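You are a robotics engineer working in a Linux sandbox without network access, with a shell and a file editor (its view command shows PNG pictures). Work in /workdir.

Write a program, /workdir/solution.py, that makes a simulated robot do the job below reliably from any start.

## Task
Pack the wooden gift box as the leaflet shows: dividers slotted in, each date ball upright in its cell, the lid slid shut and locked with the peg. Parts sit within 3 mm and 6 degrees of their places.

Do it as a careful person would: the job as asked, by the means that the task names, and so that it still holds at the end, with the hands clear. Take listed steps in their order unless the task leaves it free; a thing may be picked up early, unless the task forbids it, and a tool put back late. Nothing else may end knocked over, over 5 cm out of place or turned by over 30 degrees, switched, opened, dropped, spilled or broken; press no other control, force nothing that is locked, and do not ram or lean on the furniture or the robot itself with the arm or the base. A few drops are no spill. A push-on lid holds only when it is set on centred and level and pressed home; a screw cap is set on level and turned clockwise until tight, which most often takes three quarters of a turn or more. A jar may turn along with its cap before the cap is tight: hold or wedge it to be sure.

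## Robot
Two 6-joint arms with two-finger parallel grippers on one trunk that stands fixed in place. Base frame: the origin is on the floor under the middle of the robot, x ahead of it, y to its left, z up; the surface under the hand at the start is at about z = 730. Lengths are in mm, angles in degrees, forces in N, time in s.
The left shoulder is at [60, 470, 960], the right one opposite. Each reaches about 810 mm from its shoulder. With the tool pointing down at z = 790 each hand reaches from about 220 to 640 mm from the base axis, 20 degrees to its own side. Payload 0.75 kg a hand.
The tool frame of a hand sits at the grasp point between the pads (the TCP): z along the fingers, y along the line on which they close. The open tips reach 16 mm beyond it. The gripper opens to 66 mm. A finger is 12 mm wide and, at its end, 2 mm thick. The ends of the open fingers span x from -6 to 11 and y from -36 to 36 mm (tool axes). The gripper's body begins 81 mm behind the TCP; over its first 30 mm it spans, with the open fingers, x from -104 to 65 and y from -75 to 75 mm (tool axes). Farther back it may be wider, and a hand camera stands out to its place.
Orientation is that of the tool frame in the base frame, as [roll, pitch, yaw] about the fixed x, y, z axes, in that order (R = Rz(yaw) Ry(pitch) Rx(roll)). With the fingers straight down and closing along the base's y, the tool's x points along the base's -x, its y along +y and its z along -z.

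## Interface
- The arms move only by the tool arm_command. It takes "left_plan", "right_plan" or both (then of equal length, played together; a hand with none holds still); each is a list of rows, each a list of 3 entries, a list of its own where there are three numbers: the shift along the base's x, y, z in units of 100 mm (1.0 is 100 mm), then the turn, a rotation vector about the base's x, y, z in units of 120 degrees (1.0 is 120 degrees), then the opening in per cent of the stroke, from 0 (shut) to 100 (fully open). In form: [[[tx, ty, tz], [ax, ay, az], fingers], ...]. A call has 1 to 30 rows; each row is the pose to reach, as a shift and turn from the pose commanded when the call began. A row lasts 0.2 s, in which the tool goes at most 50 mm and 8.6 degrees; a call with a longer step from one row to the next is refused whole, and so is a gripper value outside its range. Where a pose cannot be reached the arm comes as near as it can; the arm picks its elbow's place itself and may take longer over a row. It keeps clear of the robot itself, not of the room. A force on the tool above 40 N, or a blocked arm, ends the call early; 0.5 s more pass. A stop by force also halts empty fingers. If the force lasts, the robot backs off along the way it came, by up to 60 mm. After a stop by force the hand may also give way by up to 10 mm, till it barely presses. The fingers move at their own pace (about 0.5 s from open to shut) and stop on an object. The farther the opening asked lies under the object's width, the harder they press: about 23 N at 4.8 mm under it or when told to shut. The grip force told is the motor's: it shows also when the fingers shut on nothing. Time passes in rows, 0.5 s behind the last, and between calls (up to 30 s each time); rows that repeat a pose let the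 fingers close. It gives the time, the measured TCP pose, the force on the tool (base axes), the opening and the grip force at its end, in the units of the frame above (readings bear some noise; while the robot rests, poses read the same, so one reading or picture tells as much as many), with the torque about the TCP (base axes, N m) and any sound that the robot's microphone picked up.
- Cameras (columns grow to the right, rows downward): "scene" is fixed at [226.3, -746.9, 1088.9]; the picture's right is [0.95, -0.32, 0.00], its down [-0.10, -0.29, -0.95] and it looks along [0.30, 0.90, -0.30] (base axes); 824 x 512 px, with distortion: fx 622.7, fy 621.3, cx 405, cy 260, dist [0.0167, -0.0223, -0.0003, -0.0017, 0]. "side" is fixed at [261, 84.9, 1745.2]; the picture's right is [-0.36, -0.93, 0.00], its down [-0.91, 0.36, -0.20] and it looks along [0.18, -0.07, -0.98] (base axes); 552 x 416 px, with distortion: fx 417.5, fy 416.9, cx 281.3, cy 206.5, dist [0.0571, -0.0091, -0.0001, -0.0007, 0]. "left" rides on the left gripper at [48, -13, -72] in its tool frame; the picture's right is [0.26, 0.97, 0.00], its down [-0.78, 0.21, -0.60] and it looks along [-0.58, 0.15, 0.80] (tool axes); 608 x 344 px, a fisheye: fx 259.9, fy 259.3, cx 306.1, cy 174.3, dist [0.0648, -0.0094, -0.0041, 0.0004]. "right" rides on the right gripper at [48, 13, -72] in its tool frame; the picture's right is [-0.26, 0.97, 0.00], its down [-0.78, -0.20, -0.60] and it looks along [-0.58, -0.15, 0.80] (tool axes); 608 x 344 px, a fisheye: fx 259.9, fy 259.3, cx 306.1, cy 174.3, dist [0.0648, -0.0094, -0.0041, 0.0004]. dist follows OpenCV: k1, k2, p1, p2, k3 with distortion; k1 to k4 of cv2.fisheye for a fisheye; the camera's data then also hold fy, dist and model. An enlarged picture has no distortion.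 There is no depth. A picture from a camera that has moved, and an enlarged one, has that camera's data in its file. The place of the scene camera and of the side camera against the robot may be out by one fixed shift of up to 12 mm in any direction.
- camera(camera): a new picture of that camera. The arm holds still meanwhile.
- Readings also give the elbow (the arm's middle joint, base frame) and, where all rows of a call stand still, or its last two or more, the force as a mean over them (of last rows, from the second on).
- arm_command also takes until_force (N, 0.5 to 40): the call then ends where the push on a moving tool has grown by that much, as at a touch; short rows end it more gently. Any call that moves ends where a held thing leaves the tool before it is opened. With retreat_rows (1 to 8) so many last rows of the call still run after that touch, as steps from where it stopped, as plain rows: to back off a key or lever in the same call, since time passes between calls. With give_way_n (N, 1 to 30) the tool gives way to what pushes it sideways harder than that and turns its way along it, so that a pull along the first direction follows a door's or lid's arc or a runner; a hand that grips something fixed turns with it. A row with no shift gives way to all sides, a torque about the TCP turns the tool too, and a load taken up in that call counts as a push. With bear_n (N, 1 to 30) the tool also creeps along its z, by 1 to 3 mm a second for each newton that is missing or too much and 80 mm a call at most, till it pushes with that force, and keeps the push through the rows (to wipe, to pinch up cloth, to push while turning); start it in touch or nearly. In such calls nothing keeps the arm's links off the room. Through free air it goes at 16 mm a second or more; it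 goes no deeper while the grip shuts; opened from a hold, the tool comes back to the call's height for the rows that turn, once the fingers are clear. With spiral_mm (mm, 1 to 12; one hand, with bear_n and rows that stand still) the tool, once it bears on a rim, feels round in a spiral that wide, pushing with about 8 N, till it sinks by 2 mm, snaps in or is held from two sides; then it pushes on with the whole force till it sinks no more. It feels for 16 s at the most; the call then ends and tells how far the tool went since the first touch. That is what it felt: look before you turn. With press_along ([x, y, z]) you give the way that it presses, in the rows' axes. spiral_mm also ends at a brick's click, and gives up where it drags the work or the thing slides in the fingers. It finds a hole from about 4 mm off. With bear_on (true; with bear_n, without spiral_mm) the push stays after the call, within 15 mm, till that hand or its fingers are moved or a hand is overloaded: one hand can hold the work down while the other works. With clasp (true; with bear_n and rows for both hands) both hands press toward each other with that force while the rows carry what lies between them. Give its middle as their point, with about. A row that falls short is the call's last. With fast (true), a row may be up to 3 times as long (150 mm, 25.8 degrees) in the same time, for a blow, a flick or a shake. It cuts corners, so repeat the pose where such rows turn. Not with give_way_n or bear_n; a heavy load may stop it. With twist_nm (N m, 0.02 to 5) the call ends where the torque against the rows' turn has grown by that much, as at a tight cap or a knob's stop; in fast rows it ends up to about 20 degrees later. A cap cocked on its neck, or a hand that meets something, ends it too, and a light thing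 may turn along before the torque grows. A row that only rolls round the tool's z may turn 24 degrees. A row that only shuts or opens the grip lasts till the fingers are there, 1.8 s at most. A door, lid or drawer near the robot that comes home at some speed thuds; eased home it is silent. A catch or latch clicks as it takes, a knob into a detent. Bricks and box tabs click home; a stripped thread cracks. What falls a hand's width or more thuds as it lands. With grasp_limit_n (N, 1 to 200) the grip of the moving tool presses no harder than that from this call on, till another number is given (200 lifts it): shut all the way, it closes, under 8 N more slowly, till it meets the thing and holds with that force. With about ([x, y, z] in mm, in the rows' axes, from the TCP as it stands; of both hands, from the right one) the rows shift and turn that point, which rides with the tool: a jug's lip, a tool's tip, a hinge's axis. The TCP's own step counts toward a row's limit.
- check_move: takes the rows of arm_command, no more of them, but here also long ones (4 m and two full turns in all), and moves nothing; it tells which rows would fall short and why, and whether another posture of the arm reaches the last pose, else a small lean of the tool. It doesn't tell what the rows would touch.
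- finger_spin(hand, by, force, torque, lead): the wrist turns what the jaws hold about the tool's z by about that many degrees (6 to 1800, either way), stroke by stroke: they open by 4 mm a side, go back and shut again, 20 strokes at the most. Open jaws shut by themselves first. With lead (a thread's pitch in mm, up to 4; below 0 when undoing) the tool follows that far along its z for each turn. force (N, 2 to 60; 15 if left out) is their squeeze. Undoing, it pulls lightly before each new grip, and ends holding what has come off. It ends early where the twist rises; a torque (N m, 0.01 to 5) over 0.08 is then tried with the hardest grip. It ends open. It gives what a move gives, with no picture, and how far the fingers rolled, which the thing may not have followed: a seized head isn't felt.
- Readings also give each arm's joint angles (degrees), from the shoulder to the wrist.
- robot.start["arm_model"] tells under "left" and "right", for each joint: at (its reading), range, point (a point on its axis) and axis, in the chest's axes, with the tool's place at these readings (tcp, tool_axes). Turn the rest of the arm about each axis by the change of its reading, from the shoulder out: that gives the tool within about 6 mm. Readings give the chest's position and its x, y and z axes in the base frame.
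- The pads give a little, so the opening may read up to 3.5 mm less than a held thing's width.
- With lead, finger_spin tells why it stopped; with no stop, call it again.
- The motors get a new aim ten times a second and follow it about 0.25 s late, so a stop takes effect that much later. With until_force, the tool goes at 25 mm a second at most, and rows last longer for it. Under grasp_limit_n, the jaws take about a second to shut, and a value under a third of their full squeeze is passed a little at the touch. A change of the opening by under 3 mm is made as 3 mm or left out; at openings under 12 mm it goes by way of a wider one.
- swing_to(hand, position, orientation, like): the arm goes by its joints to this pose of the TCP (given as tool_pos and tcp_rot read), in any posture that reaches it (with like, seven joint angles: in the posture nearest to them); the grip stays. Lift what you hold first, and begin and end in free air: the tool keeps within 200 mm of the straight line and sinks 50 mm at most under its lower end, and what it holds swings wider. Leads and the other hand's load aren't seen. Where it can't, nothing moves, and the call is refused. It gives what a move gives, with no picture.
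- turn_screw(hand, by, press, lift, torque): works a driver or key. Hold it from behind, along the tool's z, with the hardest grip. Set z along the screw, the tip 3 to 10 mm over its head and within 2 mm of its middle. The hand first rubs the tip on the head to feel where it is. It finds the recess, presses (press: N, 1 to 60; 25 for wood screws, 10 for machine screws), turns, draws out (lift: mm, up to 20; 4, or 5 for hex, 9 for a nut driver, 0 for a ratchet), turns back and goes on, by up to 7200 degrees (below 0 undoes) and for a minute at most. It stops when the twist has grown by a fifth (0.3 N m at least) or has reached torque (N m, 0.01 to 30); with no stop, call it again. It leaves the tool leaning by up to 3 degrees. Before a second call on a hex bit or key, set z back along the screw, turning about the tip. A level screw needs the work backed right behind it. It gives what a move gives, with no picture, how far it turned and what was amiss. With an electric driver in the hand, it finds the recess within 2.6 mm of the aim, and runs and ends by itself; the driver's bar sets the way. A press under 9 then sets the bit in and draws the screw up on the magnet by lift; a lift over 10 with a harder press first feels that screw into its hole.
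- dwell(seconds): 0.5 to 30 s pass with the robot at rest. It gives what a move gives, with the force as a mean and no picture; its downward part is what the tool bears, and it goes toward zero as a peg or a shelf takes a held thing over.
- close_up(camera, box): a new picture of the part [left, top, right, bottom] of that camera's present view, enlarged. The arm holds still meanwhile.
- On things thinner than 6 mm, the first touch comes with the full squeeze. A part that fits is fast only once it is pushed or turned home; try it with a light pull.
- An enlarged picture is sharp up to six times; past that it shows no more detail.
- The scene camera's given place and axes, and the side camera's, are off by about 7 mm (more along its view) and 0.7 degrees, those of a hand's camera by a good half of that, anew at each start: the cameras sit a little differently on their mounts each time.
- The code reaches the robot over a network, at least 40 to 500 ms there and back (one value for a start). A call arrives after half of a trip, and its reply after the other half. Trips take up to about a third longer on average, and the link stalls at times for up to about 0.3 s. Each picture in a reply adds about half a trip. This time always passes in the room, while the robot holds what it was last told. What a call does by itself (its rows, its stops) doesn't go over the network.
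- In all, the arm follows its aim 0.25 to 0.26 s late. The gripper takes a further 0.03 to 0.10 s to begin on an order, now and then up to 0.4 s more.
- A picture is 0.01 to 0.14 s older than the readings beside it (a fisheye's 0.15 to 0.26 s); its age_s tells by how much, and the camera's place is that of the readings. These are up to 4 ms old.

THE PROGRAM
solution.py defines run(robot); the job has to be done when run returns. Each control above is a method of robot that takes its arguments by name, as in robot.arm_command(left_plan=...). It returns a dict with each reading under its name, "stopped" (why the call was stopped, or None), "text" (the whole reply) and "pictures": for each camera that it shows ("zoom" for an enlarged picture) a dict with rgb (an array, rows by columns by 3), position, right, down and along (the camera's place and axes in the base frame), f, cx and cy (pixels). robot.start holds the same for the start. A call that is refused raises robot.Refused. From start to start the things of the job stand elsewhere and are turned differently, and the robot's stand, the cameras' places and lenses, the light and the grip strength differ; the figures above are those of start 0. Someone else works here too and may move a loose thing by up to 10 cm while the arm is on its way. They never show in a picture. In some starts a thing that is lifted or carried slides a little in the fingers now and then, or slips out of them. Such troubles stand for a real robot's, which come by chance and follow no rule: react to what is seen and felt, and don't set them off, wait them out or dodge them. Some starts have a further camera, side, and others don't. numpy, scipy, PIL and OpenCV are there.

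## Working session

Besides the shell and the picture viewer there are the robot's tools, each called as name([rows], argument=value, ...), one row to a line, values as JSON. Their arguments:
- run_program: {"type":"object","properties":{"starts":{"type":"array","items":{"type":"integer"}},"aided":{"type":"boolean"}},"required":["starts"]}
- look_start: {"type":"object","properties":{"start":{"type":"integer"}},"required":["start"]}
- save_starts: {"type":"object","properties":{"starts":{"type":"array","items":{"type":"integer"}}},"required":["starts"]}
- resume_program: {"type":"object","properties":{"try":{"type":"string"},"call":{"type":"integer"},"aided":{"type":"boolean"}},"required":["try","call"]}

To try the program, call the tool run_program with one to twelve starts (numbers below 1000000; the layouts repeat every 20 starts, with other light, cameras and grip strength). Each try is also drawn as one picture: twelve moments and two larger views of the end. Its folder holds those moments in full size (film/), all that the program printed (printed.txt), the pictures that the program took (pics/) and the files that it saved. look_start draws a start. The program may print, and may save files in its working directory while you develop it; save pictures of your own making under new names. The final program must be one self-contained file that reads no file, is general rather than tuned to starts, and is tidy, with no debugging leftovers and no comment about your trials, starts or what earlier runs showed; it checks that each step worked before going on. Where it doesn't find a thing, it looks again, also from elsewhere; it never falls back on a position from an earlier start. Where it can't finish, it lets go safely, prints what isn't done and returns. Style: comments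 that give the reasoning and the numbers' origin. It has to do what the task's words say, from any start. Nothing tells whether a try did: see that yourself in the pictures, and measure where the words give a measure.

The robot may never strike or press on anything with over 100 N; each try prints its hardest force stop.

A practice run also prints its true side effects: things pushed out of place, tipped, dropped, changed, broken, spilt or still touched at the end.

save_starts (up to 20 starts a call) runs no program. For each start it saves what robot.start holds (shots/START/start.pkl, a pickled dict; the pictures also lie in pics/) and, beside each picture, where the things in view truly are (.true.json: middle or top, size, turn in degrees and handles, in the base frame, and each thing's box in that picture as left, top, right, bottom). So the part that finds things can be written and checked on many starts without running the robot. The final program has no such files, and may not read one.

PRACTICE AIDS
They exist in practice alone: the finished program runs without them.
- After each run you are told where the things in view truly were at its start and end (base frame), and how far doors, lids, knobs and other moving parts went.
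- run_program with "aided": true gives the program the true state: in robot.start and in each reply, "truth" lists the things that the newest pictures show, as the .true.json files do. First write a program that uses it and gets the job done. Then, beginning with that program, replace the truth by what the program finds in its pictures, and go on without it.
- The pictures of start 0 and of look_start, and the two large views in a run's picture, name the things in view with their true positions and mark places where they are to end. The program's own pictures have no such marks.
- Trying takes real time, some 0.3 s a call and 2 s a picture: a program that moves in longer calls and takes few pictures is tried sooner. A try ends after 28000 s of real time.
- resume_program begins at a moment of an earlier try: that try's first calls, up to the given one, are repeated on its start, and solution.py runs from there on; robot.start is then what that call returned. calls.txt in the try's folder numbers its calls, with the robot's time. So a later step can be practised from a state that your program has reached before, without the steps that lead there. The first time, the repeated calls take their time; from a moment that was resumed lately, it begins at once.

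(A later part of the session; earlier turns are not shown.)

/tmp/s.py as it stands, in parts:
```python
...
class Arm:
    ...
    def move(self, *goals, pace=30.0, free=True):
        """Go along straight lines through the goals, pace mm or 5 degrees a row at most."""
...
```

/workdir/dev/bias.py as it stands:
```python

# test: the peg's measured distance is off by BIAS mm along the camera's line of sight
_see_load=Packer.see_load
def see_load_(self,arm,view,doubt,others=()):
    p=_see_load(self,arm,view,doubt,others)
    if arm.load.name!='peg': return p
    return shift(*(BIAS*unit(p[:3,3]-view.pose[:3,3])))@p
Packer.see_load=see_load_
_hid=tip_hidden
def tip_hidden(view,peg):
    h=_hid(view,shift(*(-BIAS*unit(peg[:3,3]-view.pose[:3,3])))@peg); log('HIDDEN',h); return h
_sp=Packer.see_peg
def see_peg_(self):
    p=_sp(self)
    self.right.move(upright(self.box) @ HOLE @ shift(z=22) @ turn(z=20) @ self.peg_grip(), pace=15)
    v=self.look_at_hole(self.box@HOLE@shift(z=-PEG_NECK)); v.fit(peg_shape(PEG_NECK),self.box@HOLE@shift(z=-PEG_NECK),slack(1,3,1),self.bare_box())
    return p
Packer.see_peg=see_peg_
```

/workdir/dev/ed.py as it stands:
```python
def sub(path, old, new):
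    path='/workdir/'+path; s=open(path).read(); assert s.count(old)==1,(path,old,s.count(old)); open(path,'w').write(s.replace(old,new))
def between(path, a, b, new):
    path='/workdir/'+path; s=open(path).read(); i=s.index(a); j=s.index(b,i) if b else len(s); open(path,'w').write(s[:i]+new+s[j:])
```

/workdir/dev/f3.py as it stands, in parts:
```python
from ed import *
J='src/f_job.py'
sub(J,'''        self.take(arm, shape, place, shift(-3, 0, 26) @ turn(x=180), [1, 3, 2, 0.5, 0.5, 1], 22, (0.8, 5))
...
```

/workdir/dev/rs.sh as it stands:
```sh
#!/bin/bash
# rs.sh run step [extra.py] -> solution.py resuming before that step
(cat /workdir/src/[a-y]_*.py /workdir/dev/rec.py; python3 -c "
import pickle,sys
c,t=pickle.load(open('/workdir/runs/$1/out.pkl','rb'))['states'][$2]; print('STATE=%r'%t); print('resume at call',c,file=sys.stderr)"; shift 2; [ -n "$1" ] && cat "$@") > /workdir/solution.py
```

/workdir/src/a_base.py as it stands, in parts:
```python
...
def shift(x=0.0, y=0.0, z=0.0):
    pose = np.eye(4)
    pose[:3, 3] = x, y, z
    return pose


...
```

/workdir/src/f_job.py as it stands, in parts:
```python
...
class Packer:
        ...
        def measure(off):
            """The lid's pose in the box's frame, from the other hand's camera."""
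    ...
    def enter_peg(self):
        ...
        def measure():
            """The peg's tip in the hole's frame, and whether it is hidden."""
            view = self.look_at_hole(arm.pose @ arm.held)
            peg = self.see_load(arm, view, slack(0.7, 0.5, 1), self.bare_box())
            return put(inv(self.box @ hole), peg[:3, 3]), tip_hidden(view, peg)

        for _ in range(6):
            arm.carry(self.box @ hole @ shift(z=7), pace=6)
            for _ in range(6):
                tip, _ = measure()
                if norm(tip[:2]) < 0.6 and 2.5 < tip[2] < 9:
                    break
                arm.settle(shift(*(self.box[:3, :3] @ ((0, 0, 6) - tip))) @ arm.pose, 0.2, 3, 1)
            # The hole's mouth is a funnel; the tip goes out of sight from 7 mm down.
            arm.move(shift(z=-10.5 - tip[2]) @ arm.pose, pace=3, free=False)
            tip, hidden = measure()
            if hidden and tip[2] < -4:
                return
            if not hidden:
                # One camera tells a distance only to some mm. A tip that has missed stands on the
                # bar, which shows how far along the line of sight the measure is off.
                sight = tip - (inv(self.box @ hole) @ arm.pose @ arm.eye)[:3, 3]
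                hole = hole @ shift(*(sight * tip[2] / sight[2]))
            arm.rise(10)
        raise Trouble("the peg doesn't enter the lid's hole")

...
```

resume_program(try="050_start121", call=587, aided=true)

```text
start 121: the program ran to its end; ended at 1149 s after 79 calls; force stops 0; side effects: none; picture: runs/051_start121/film.png
truly, at the start (base frame, mm): wooden gift box middle [535.0, 36.0, 757.0], turned -88.0 degrees; long divider middle [397.0, 274.0, 752.0], turned -89.0 degrees; short divider middle [333.0, 273.0, 752.0], turned -89.0 degrees; long divider middle [429.0, 274.0, 752.0], turned -89.0 degrees; short divider middle [365.0, 273.0, 752.0], turned -89.0 degrees; coconut date ball middle [443.0, -145.0, 756.0], turned -88.0 degrees; coconut date ball middle [445.0, -215.0, 756.0], turned -88.0 degrees; coconut date ball middle [447.0, -285.0, 756.0], turned -88.0 degrees; pistachio date ball middle [518.0, -143.0, 756.0], turned -88.0 degrees; pistachio date ball middle [520.0, -213.0, 756.0], turned -88.0 degrees; pistachio date ball middle [522.0, -283.0, 756.0], turned -88.0 degrees; cocoa date ball middle [593.0, -141.0, 756.0], turned -88.0 degrees; cocoa date ball middle [595.0, -211.0, 756.0], turned -88.0 degrees; cocoa date ball middle [597.0, -281.0, 756.0], turned -88.0 degrees; sliding window lid middle [548.0, 276.0, 757.0], turned -89.0 degrees; brass peg middle [382.0, -302.0, 760.0], turned -88.0 degrees
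truly, at the end (base frame, mm): wooden gift box middle [372.0, 26.0, 757.0], turned -90.0 degrees; long divider middle [346.0, 24.0, 748.0], turned -90.0 degrees; short divider middle [373.0, 54.0, 748.0], turned 0.0 degrees; long divider middle [399.0, 24.0, 748.0], turned -90.0 degrees; short divider middle [372.0, -6.0, 748.0], turned 0.0 degrees; coconut date ball middle [320.0, -35.0, 752.0], turned -90.0 degrees; coconut date ball middle [373.0, 24.0, 752.0], turned -123.0 degrees; coconut date ball middle [427.0, 82.0, 752.0], turned -105.0 degrees; pistachio date ball middle [426.0, 23.0, 752.0], turned -125.0 degrees; pistachio date ball middle [373.0, -36.0, 752.0], turned -29.0 degrees; pistachio date ball middle [319.0, 83.0, 752.0], turned -90.0 degrees; cocoa date ball middle [373.0, 83.0, 752.0], turned -79.0 degrees; cocoa date ball middle [319.0, 23.0, 752.0], turned -108.0 degrees; cocoa date ball middle [425.0, -35.0, 752.0], turned -147.0 degrees; sliding window lid middle [372.0, 29.0, 783.0], turned -90.0 degrees; brass peg middle [320.0, 123.0, 784.0], turned -79.0 degrees
```

```bash
cd /workdir && sed -n '/peg.s_hole/,$p' runs/051_start121/log.txt | grep -v "TRUTHS\|look_at_hole<measure" | sed 's/follow__<//' | cut -c1-118 | head -70; echo "BIAS=-6" > dev/b1.py; dev/rs.sh 050_start120 19 dev/bias.py dev/b1.py
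```

```text
601 #5 enter_peg<lock peg's_hole 0.64 45 [ 1.6  0.4  0.   0.  -0.  -0. ] @ [320.9 124.7 791.9]
601 #6 enter_peg<lock peg's_hole 0.64 45 [ 1.6  0.4  0.   0.  -0.   0. ] @ [320.9 124.7 791.9]
602   move r move [320.4 123.7 846.8] by 15.0 miss [-2.9 -1.2 -5. ] F [-3.9 -9.  -0.9]
603 #8 see_load_<measure peg 0.63 43 [ 0.4  0.4  0.   0.6 -0.1  0. ] @ [318.1 123.8 793.9]
603 HIDDEN False
604   move r move [318.2 121.  850.3] by 8.7 miss [ -2.1  -1.9 -11.6] F [ 2.8  2.9 -5.2]
605 #10 see_load_<measure peg 0.72 48 [ 0.5  0.1 -0.1  0.1 -0.7 -0. ] @ [316.3 119.4 790.7]
605 HIDDEN False
606   move r move [318.2 121.7 850.6] by 12.4 miss [-1.   1.   0.6] F [ 6.4 14.9  0.3]
607 #12 see_load_<measure peg 0.65 44 [-0.  -0.  -0.1 -0.3  0.2 -0. ] @ [316.9 123.  803.2]
607 HIDDEN False
608   move r settle [318.9 121.4 851. ] by 2.1 miss [-1.9 -0.3 -0.9] F [-3.3 -7.9 -2.9]
609 #14 see_load_<measure peg 0.58 39 [ 0.2  0.3 -0.   0.4 -0.3 -0. ] @ [316.8 121.4 802.2]
609 #15 see_load_<measure peg 0.61 43 [ 0.9  1.1 -1.   0.2 -0.4  0. ] @ [317.5 122.2 801.1]
609 HIDDEN False
610   move r settle [318.9 121.3 850.5] by 1.9 miss [-0.   0.2 -1.3] F [ 7.2 17.3 -0.5]
611 #17 see_load_<measure peg 0.60 41 [ 0.1  0.2 -0.1  0.4  0.   0. ] @ [318.7 122.2 801.3]
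611 #18 see_load_<measure peg 0.68 47 [ 1.2  0.5 -1.2 -0.8 -0.8  0. ] @ [319.7 122.5 800.2]
611 HIDDEN False
612   move r move [318.8 121.5 834.1] by 15.2 miss [0.6 0.9 6.6] F [ -8.5 -19.9   0.6]
613 #20 see_load_<measure peg 0.74 50 [ 0.3  0.1 -0.   0.  -0.1  0. ] @ [319.4 123.1 792.8]
613 HIDDEN False
614   move r move [319.4 122.4 850.7] by 10.0 miss [ 1.2  1.2 -1.8] F [ 1.4  3.2 -2.6]
615   move r move [322.2 126.6 843. ] by 6.9 miss [-0.7  1.7  3.5] F [ 5.7 13.8  0.2]
616 #22 see_load_<measure peg 0.65 44 [ 0.3 -0.1 -0.  -0.9 -0.3  0. ] @ [322.5 129.5 798.6]
616 HIDDEN False
617   move r move [319.3 123.3 846.8] by 5.5 miss [-0.3 -0.4 -4. ] F [ 7.6 18.4 -1.9]
618 #24 see_load_<measure peg 0.75 51 [ 0.2 -0.  -0.   0.1 -0.3  0. ] @ [319.8 123.8 794.9]
618 HIDDEN False
619   move r move [319.5 123.6 846.9] by 4.1 miss [-0.6 -0.3 -1.2] F [-0.4 -0.1 -3. ]
620 #27 see_load_<measure peg 0.68 46 [ 0.2 -0.1 -0.  -0.1 -0.2  0. ] @ [319.6 124.1 797.7]
620 HIDDEN False
621   move r settle [319.8 124.4 846.3] by 1.6 miss [-0.6 -0.8  1.1] F [ 0.3  1.5 -0.6]
622 #29 see_load_<measure peg 0.62 43 [ 0.1 -0.3 -0.2 -0.5  0.3 -0. ] @ [319.8 124.3 799.4]
622 HIDDEN False
623   move r settle [319.8 123.3 847.4] by 0.6 miss [-0.1  0.6  0.4] F [ 5.4 16.2 -1.5]
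624 #31 see_load_<measure peg 0.61 43 [-0.  -0.2 -0.1  0.1  0.6 -0. ] @ [320.2 124.8 799.8]
624 #32 see_load_<measure peg 0.63 45 [ 0.1 -0.  -0.7 -0.4  1.1 -0. ] @ [320.3 125.  799.3]
624 HIDDEN False
625   move r settle [319.9 123.  847.5] by 1.0 miss [ 1.4 -2.  -1.5] F [ 1.2  1.  -3.8]
626 #34 see_load_<measure peg 0.72 49 [ 0.2 -0.1 -0.1 -0.2 -0.1  0. ] @ [321.8 121.7 798. ]
626 HIDDEN False
627   move r settle [320.  123.8 846.9] by 3.2 miss [ 1. -0.  0.] F [ 8.4 17.7 -1.6]
628   move r move [321.  123.8 831.4] by 15.6 miss [-0.4  0.7  3.1] F [ 7.  16.1 -1. ]
629 #36 see_load_<measure peg 0.82 42 [ 0.3  0.  -0.1 -0.1 -0.1  0. ] @ [321.5 126.1 786.6]
629 HIDDEN False
630   move r move [320.6 124.5 844.5] by 10.0 miss [-0.3  0.9  1.6] F [ 3.5  7.2 -2.5]
631   move r move [325.2 131.  836.9] by 11.9 miss [1.3 0.1 3.3] F [1.7 4.1 0.6]
632 #38 see_load_<measure peg 0.58 38 [ 0.2  0.7  0.2  0.8 -0.3  0. ] @ [327.4 132.9 792.5]
632 #39 see_load_<measure peg 0.61 41 [ 0.6  1.2 -0.1  1.3 -0.6  0. ] @ [327.8 133.3 792.2]
632 HIDDEN False
633   move r move [322.4 126.9 840.4] by 5.9 miss [-0.2 -1.8 -1.1] F [ -5.5 -13.   -1.9]
634 #41 see_load_<measure peg 0.67 44 [ 0.4  0.7  0.1  0.7 -0.5  0. ] @ [323.2 126.7 791.5]
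634 HIDDEN False
635   move r settle [322.4 127.3 840.3] by 2.4 miss [-0.4  2.2  2.1] F [5.  9.7 0.7]
636 #43 see_load_<measure peg 0.60 40 [ 0.2  0.5  0.1  0.4 -0.   0. ] @ [323.2 131.6 794.6]
636 #44 see_load_<measure peg 0.61 41 [ 0.6  1.1 -0.3  0.7 -0.2  0. ] @ [323.7 132.2 794.2]
636 HIDDEN False
637   move r move [321.8 126.3 840.4] by 3.7 miss [-1.   0.6 -2.1] F [-2.5 -2.9 -1.5]
638 #46 see_load_<measure peg 0.60 36 [ 0.1  0.3  0.1 -0.1  0.1 -0. ] @ [321.8 128.8 790.5]
638 #47 see_load_<measure peg 0.64 37 [ 0.6  0.9 -0.4  0.2 -0.3  0. ] @ [322.4 129.4 790. ]
638 HIDDEN True
639   move r settle [322.3 127.1 838.6] by 1.6 miss [-0.5  1.6  1. ] F [ 5.6 14.6 -0.7]
640 #49 see_load_<measure peg 0.70 46 [ 0.4  0.8  0.1  0.7 -0.2  0. ] @ [323.4 131.5 792. ]
640 HIDDEN False
641   move r move [321.6 125.7 840. ] by 2.9 miss [-1.2 -1.  -1.6] F [-2.  -2.6 -3. ]
642 #51 see_load_<measure peg 0.72 42 [ 0.1  0.3 -0.  -0.   0.2  0. ] @ [321.6 127.  790.6]
642 HIDDEN False
643   move r settle [322.  126.6 839.6] by 2.8 miss [1.1 0.1 0.5] F [ 1.6  3.9 -0.8]
644   move r move [323.1 126.7 825.6] by 14.6 miss [ 1.3  3.3 12.4] F [-4.9 -9.4  2.4]resume at call 538
```

resume_program(try="050_start120", call=538, aided=true)

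```text
start 120: the program ran to its end; ended at 887 s after 46 calls; force stops 0; side effects: none; picture: runs/052_start120/film.png
truly, at the start (base frame, mm): wooden gift box middle [487.0, 41.0, 757.0], turned -94.0 degrees; long divider middle [408.0, 293.0, 752.0], turned -85.0 degrees; short divider middle [344.0, 287.0, 752.0], turned -85.0 degrees; long divider middle [440.0, 296.0, 752.0], turned -85.0 degrees; short divider middle [376.0, 290.0, 752.0], turned -85.0 degrees; coconut date ball middle [420.0, -154.0, 756.0], turned -88.0 degrees; coconut date ball middle [423.0, -224.0, 756.0], turned -88.0 degrees; coconut date ball middle [425.0, -294.0, 756.0], turned -88.0 degrees; pistachio date ball middle [495.0, -151.0, 756.0], turned -88.0 degrees; pistachio date ball middle [498.0, -221.0, 756.0], turned -88.0 degrees; pistachio date ball middle [500.0, -291.0, 756.0], turned -88.0 degrees; cocoa date ball middle [570.0, -148.0, 756.0], turned -88.0 degrees; cocoa date ball middle [573.0, -218.0, 756.0], turned -88.0 degrees; cocoa date ball middle [575.0, -288.0, 756.0], turned -88.0 degrees; sliding window lid middle [558.0, 307.0, 757.0], turned -85.0 degrees; brass peg middle [361.0, -311.0, 760.0], turned -88.0 degrees
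truly, at the end (base frame, mm): wooden gift box middle [380.0, 26.0, 757.0], turned -88.0 degrees; long divider middle [354.0, 23.0, 748.0], turned -88.0 degrees; short divider middle [381.0, -6.0, 748.0], turned 2.0 degrees; long divider middle [407.0, 24.0, 748.0], turned -88.0 degrees; short divider middle [379.0, 53.0, 748.0], turned 2.0 degrees; coconut date ball middle [331.0, -37.0, 752.0], turned -89.0 degrees; coconut date ball middle [381.0, 24.0, 752.0], turned -121.0 degrees; coconut date ball middle [431.0, 84.0, 752.0], turned -101.0 degrees; pistachio date ball middle [433.0, 25.0, 752.0], turned -132.0 degrees; pistachio date ball middle [383.0, -36.0, 752.0], turned -25.0 degrees; pistachio date ball middle [325.0, 80.0, 752.0], turned -87.0 degrees; cocoa date ball middle [379.0, 83.0, 752.0], turned -78.0 degrees; cocoa date ball middle [326.0, 23.0, 752.0], turned -111.0 degrees; cocoa date ball middle [436.0, -32.0, 752.0], turned -104.0 degrees; sliding window lid middle [380.0, 29.0, 783.0], turned -88.0 degrees; brass peg middle [323.0, 119.0, 784.0], turned -94.0 degrees
```

```bash
cd /workdir && grep -v "TRUTHS\|look_at_hole<measure" runs/052_start120/log.txt | sed 's/follow__<//' | tail -22 | cut -c1-118; python - <<'EOF'
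import sys
sys.path.insert(0,'dev')
from ed import sub
sub('src/f_job.py','''            # The hole's mouth is a funnel; the tip goes out of sight from 7 mm down.
            arm.move(shift(z=-10.5 - tip[2]) @ arm.pose, pace=3, free=False)
            tip, hidden = measure()
            if hidden and tip[2] < -4:
                return
''','''            # In the hole's funnel the tip shows till it is 7 mm down, and a push may end short of that.
            for _ in range(2):
                arm.move(shift(z=-10.5 - tip[2]) @ arm.pose, pace=3, free=False)
                tip, hidden = measure()
                if hidden and tip[2] < -4:
                    return
''')
EOF
echo "BIAS=6" > dev/b1.py; dev/rs.sh 050_start121 19 dev/bias.py dev/b1.py
```

```text
568   move r settle [326.6 122.7 841.5] by 2.1 miss [ 1.  -1.6 -1.7] F [ 0.2  0.2 -2.7]
569 #25 see_load_<measure peg 0.76 55 [ 0.5 -0.4 -0.4 -1.1 -0.  -0. ] @ [328.7 121.2 793.4]
569 HIDDEN False
570   move r settle [326.8 123.8 840.8] by 2.9 miss [-0.3  0.4  0.1] F [ 5.3 13.7  0. ]
571 #27 see_load_<measure peg 0.58 42 [ 0.6 -0.4 -0.2 -0.9 -0.1  0. ] @ [328.  124.7 794.7]
571 #28 see_load_<measure peg 0.62 45 [ 0.5 -0.8 -0.6 -2.5  0.3 -0. ] @ [328.  124.3 794.3]
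571 HIDDEN False
572   move r settle [326.3 123.3 840.5] by 1.1 miss [-0.2  0.2 -0.2] F [ 1.9  3.  -1.4]
573   move r move [326.1 123.5 825.3] by 15.0 miss [ 0.1 -0.4  3.7] F [2.8 5.4 0. ]
574 #30 see_load_<measure peg 0.72 36 [ 0.6 -0.1 -0.1 -0.4 -0.3 -0. ] @ [327.7 123.8 782.9]
574 HIDDEN True
575   move r move [326.4 119.1 828.1] by 4.1 miss [-2.6  0.6 -2.1] F [ 5.3 13.8 -2.4]
576 grip right 24 -> 23.7 0.1
577   move r move [324.9 120.  860.7] by 34.8 miss [ 0.9 -1.3 -3.9] F [ 5.8 14.2 -0.7]
578 #31 look_at_hole<see_peg lid 0.80 262 [-0.7 -2.  -0.4 -0.  -0.1  0.9] @ [381.2  23.5 730.9]
578 #32 see_peg<see_peg_ peg 0.64 45 [ 1.1  0.  -1.4 -0.1  0.3 -0. ] @ [324.6 119.1 763.3]
578 #33 see_peg<see_peg_ peg 0.33 23 [ 0.  -0.2 -0.7  0.1  0.   0. ] @ [323.6 118.9 774. ]
579   move r move [323.5 116.9 860.3] by 4.6 miss [-1.  -0.7  3.3] F [ -6.6 -14.2  -1.6]
580 #34 look_at_hole<see_peg_ lid 0.92 256 [-0.   0.2 -0.3  0.   0.  -0. ] @ [381.1  23.7 730.5]
580 #35 see_peg_<lock peg 0.66 46 [ 0.8 -0.3  0.1  0.2  0.2  0. ] @ [324.5 118.9 764.6]
581   move r move [322.4 116.2 913.6] by 50.0 miss [-0.  -0.8 -1.2] F [2.5 4.8 0. ]
584 RESULT box [380.0, 26.0] 2.0 coco+0+0 0.9,0.5,0 | coco+0+1 1.0,0.5,0 | coco+1+1 -0.0,-0.3,0 | coco+1-1 0.9,1.6,0 |resume at call 587
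```

resume_program(try="050_start121", call=587, aided=true)

```text
start 121: the program ran to its end; ended at 1243 s after 138 calls; force stops 0; side effects: gift peg is still touched; picture: runs/053_start121/film.png
truly, at the start (base frame, mm): wooden gift box middle [535.0, 36.0, 757.0], turned -88.0 degrees; long divider middle [397.0, 274.0, 752.0], turned -89.0 degrees; short divider middle [333.0, 273.0, 752.0], turned -89.0 degrees; long divider middle [429.0, 274.0, 752.0], turned -89.0 degrees; short divider middle [365.0, 273.0, 752.0], turned -89.0 degrees; coconut date ball middle [443.0, -145.0, 756.0], turned -88.0 degrees; coconut date ball middle [445.0, -215.0, 756.0], turned -88.0 degrees; coconut date ball middle [447.0, -285.0, 756.0], turned -88.0 degrees; pistachio date ball middle [518.0, -143.0, 756.0], turned -88.0 degrees; pistachio date ball middle [520.0, -213.0, 756.0], turned -88.0 degrees; pistachio date ball middle [522.0, -283.0, 756.0], turned -88.0 degrees; cocoa date ball middle [593.0, -141.0, 756.0], turned -88.0 degrees; cocoa date ball middle [595.0, -211.0, 756.0], turned -88.0 degrees; cocoa date ball middle [597.0, -281.0, 756.0], turned -88.0 degrees; sliding window lid middle [548.0, 276.0, 757.0], turned -89.0 degrees; brass peg middle [382.0, -302.0, 760.0], turned -88.0 degrees
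truly, at the end (base frame, mm): wooden gift box middle [373.0, 27.0, 757.0], turned -90.0 degrees; long divider middle [346.0, 25.0, 748.0], turned -90.0 degrees; short divider middle [373.0, 54.0, 748.0], turned 0.0 degrees; long divider middle [399.0, 24.0, 748.0], turned -90.0 degrees; short divider middle [372.0, -5.0, 748.0], turned 0.0 degrees; coconut date ball middle [320.0, -34.0, 752.0], turned -90.0 degrees; coconut date ball middle [373.0, 25.0, 752.0], turned -123.0 degrees; coconut date ball middle [427.0, 83.0, 752.0], turned -105.0 degrees; pistachio date ball middle [426.0, 24.0, 752.0], turned -125.0 degrees; pistachio date ball middle [373.0, -35.0, 752.0], turned -29.0 degrees; pistachio date ball middle [320.0, 84.0, 752.0], turned -90.0 degrees; cocoa date ball middle [373.0, 83.0, 752.0], turned -79.0 degrees; cocoa date ball middle [319.0, 24.0, 752.0], turned -108.0 degrees; cocoa date ball middle [425.0, -35.0, 752.0], turned -147.0 degrees; sliding window lid middle [373.0, 43.0, 783.0], turned -91.0 degrees; brass peg middle [315.0, 133.0, 805.0], turned -79.0 degrees
Trouble with the peg: the peg isn't seen where it should be.
Trouble with the peg: the right arm doesn't reach [320. 144. 813.].
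Trouble with the peg: the right arm doesn't reach [320. 144. 865.].
Trouble with the peg: the right arm doesn't reach [320. 144. 865.].
Trouble with the peg: the right arm doesn't reach [320. 144. 865.].
Not done from 19 the peg
Traceback (most recent call last):
  File "solution.py", line 1949, in get_clear
    arm.rise(TABLE_Z + 135 - arm.pose[2, 3])
    ~~~~~~~~^^^^^^^^^^^^^^^^^^^^^^^^^^^^^^^^
  File "solution.py", line 817, in rise
    self.move(shift(z=by) @ self.pose, pace=15)
    ~~~~~~~~~^^^^^^^^^^^^^^^^^^^^^^^^^^^^^^^^^^
  File "solution.py", line 775, in move
    raise Trouble(f"the {self.side} arm doesn't reach {goal[:3, 3].round()}")
<run_path>.Trouble: the right arm doesn't reach [320. 144. 865.]
```

```bash
cd /workdir && sed -n '/peg.s_hole/,$p' runs/053_start121/log.txt | grep -v "TRUTHS\|look_at_hole<measure" | sed 's/follow__<//; s/see_load_<measure //; s/  move r //' | awk '{ if ($2=="HIDDEN") {printf " %s", substr($3,1,1)} else if ($2 ~ /^#/) {sub(/\[[^]]*\] @/,"@"); printf "  %s %s %s", $4, $(NF-2) " " $(NF-1), $NF} else {sub(/ F \[.*/,""); printf "\n%s", $0} }' | cut -c1-150
```

```text
  peg's_hole [320.9 124.9 791.5]  peg's_hole [320.9 125. 791.5]
607 move [319.7 123.1 844.9] by 10.7 miss [ 2.  -1.9  2.3]  0.48 [322.8 122.7 800.6]  0.68 [324.1 124.3 797.8] F
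609 move [316.6 119.3 851.2] by 6.8 miss [-0.2  0.9  0.6]  0.63 [319.2 123.6 802.3] F
611 settle [316.4 118.9 851.2] by 1.4 miss [-0.4  0.6  2.3]  0.58 122.5 804. ]  0.66 123.3 803. ] F
613 settle [316.4 119.  853.4] by 0.7 miss [-0.6  0.8  1.5]  0.64 [318.5 123. 805.3] F
615 settle [316.  118.6 854.4] by 1.3 miss [-0.2  1.1  0.9]  0.53 [318.2 122.6 805.7]  0.63 [319.5 123.3 805.1] F
617 settle [315.  118.1 854.4] by 1.9 miss [0.2 0.4 1.8]  0.64 [317.5 121. 806.7] F
619 move [316.3 119.4 851.8] by 4.6 miss [-0.6  0.8  4.5]
620 move [315.7 120.2 835.4] by 20.9 miss [1.3 3.2 5.2]  0.84 126.6 791. ] F
622 move [316.9 123.3 835.7] by 4.9 miss [1.1 1.9 4.4]  0.76 [321.3 128.8 790.6] F
624 move [318.  125.2 850. ] by 10.0 miss [-0.1  1.4  1. ]
625 move [324.3 129.4 842.6] by 10.9 miss [-0.5  1.   2. ]  0.62 [323.9 130.2 794.9]  0.76 [324.6 130.8 793.8] F
627 move [321.1 125.6 847.6] by 6.3 miss [ 0.3  0.2 -1.9]  0.70 [322.2 126.3 794.9] F
629 settle [320.9 125.7 845.6] by 0.6 miss [ 0.7  0.1 -2.3]  0.81 [322.4 126.5 792.3] F
631 move [321.  125.1 847.9] by 4.6 miss [ 0.6 -0.2 -3.1]  0.81 [322.5 125.3 793.9] F
633 move [320.9 125.5 848. ] by 3.4 miss [ 0.8 -0.1  0.8]  0.65 [322.9 125.7 797.8] F
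635 settle [320.7 125.5 848.7] by 1.1 miss [ 0.7 -0.7  0. ]  0.78 [322.6 125.4 797.8] F
637 settle [320.6 125.4 848.7] by 1.0 miss [-0.6  0.2  0.8]
638 move [320.  125.6 832.1] by 17.4 miss [1.8 3.2 6.9]  0.78 [323.4 129.5 788.1] F
640 move [321.8 128.8 831.7] by 7.4 miss [0.9 2.6 5.8]  0.81 [325.1 132.7 786.7] F
642 move [322.6 131.4 847.5] by 10.0 miss [ 1.   1.  -3.5]
643 move [325.3 130.3 839.8] by 4.9 miss [-1.6  1.7 -2.5]  0.80 [324.5 132.6 786.5] F
645 move [322.9 128.  843.7] by 7.6 miss [-0.8 -0.3 -1.1]  0.71 [322.9 128.4 791.8] F
647 settle [323.  127.8 842.8] by 0.9 miss [-0.9  0.2  0.9]  0.63 [322.8 128.9 792.8] F
649 settle [323.  127.8 843.8] by 0.9 miss [0.3 0.1 0.7]  0.78 [324.1 128.8 793.6] F
651 move [323.3 127.9 826.7] by 17.7 miss [-0.3 -0.7  2. ]  0.72 [323.8 128.6 777.9] F
653 move [323.  127.3 826.8] by 1.9 miss [-0.6 -1.1 -2.9]  0.57 [322.6 127.7 773.1]  0.77 [323.2 126.8 773.3] F
655 move [322.3 126.1 833.9] by 10.0 miss [ 0.5 -0.8  4.9]
656 move [330.9 140.1 826.4] by 20.9 miss [0.2 0.3 7.9]  0.70 [332.8 141.6 783.6] F
658 move [313.7 141.6 839.1] by 18.1 miss [-2.   0.6 -1. ]  0.69 [313.5 143.3 787.4] F
660 move [311.8 142.2 822.9] by 15.1 miss [0.4 0.5 0.8]  0.78 [313.7 143.8 773.1] F
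662 move [312.2 142.7 822. ] by 1.8 miss [ 0.4  0.  -1.4]  0.00 [314.1 143.5 769.9]  0.00 [314.1 143.5 769.9]
663 PRINT Trouble with the peg: the peg isn't seen where it should be.
665 grip left 66.0 -> 65.5 0.1
666 move [312.5 142.7 865. ] by 44.4 miss [-0.5 -2.2 -3.1]
669   move l move [400. 138. 910.] by 213.2 miss [-1.4  0.2 -1.6]  box [351.8 30.8 735.6]  lid [372.2 39.3 729.9]  box [372.6 37.5 729.8]
671   move l move [480. 158. 910.] by 83.8 miss [-1.1  0.3 -0.2]  box [363. 24.9 729.5]  lid [371.4 38.8 729.3]  box [372. 39. 731.]
673   move l move [380.  88. 910.] by 121.3 miss [ 1.6 -1.1 -3.7]  box [364. 32.4 743.6]  lid [371.5 39.6 729.3]  box [372. 33.8 728.6]
675 grip left 66.0 -> 65.5 0.0
678 move [318.1 130.2 879.2] by 407.2 miss [ 1.7 -0.7  1.3]
679 move [318.1 130.2 869.2] by 11.4 miss [1.1 0.2 3.1]
680 settle [318.  130.1 872. ] by 1.2 miss [ 0.7 -0.7  1.7]
681 move [318.1 130.2 869.2] by 4.6 miss [-0.5  1.3  2. ]
682 move [318.1 130.2 857.2] by 14.0 miss [-0.5 -0.1 -1.9]  lid [372.2 34.3 731.3]  lid [371.5 40.1 732.1]  peg's_hole [319.8 139.3 792.4]
684 move [319.2 137.6 850.1] by 9.4 miss [-0.3 -0.5 -2.4]  0.52 [319.6 138.5 796.9]  0.53 [319.8 138.6 796.2] F
686 move [317.3 135.5 853.2] by 6.0 miss [ 0.4 -2.8 -8.8]  0.49 [318.5 133.4 793.8]  0.52 [318.7 133.2 793.2] F
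688 move [317.  135.6 853.6] by 9.6 miss [1.4 0.  7.3]  0.43 [318.9 136.6 810.1]  0.53 [320.2 138.2 809.1] F
690 move [317.2 135.4 852.5] by 8.4 miss [-3.4  0.2 -0.7]  0.48 [314.4 136.7 801.2]  0.49 [315.1 137.6 800.4] F
692 settle [317.3 135.5 852.3] by 3.5 miss [ 0.5  0.6 -1.2]  0.40 [318.5 137.7 800.5]  0.43 [319.2 138.6 799.9] F
694 settle [317.4 135.2 850.8] by 1.0 miss [-0.  -0.8 -1.2]  0.50 [318.1 135.6 798.9]  0.50 [318.7 136.4 797.5] F
696 move [317.3 135.3 853.1] by 3.7 miss [0.8 1.8 5.2]
697 move [318.  137.2 845.4] by 13.0 miss [-0.3 -0.1 -3.3]  0.48 [318.3 137.9 791.3]  0.62 [318.3 137.4 791.2] F
699 move [317.7 137.  837.5] by 4.5 miss [-0.8 -1.8 -2.7]  0.47 [317.2 136. 784.1]  0.65 [317.6 135.5 783.8] F
701 move [316.9 135.2 844.9] by 10.0 miss [ 0.2 -2.  -5.3]
702 move [324.2 145.7 836.6] by 14.7 miss [ 2.1 -2.9 -1.4]  0.49 [327.5 143.9 784.5]  0.60 [327.5 143. 784.9] F
704 move [322.1 144.1 839.9] by 6.5 miss [ 0.7 -2.2 -7.9]  0.74 [323.8 141.5 781.7] F
706 move [322.2 144.7 839.8] by 8.3 miss [-0.4 -1.4 -1.2]  0.66 [322.6 142.9 788.3] F
708 settle [322.5 144.7 839.2] by 1.6 miss [-1.4 -1.8 -5.8]  0.62 [321.8 142.4 783.1]  0.72 [321.4 141.7 783.5] F
710 move [322.5 145.4 837.9] by 5.3 miss [-0.6 -2.  -1.7]  0.79 [322.4 142.4 785.9] F
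712 move [322.8 145.8 840.6] by 5.1 miss [ 0.3 -1.6 -2.5]  0.61 [323.6 142.7 787.8]  0.62 [323.2 141.9 788.3] F
714 settle [322.8 145.5 838.5] by 1.4 miss [-3.  -1.1 -9.7]
714 PRINT Trouble with the peg: the right arm doesn't reach [320. 144. 813.].
716 grip left 66.0 -> 65.5 0.2
716 PRINT Trouble with the peg: the right arm doesn't reach [320. 144. 865.].
718 grip left 66.0 -> 65.5 0.0
718 PRINT Trouble with the peg: the right arm doesn't reach [320. 144. 865.].
720 grip left 66.0 -> 65.5 0.1
720 PRINT Trouble with the peg: the right arm doesn't reach [320. 144. 865.].
721 PRINT Not done from 19 the peg
722 grip left 66.0 -> 65.5 0.0
725 RESULT box [373.0, 27.0] 0.0 coco+0+0 0.0,0.5,0 | coco+0+1 0.0,-0.5,0 | coco+1+1 1.0,-0.5,0 | coco+1-1 -1.0,-0.5,0 | coco-1+0 -1.0,-0.5,0 | coco-1
```

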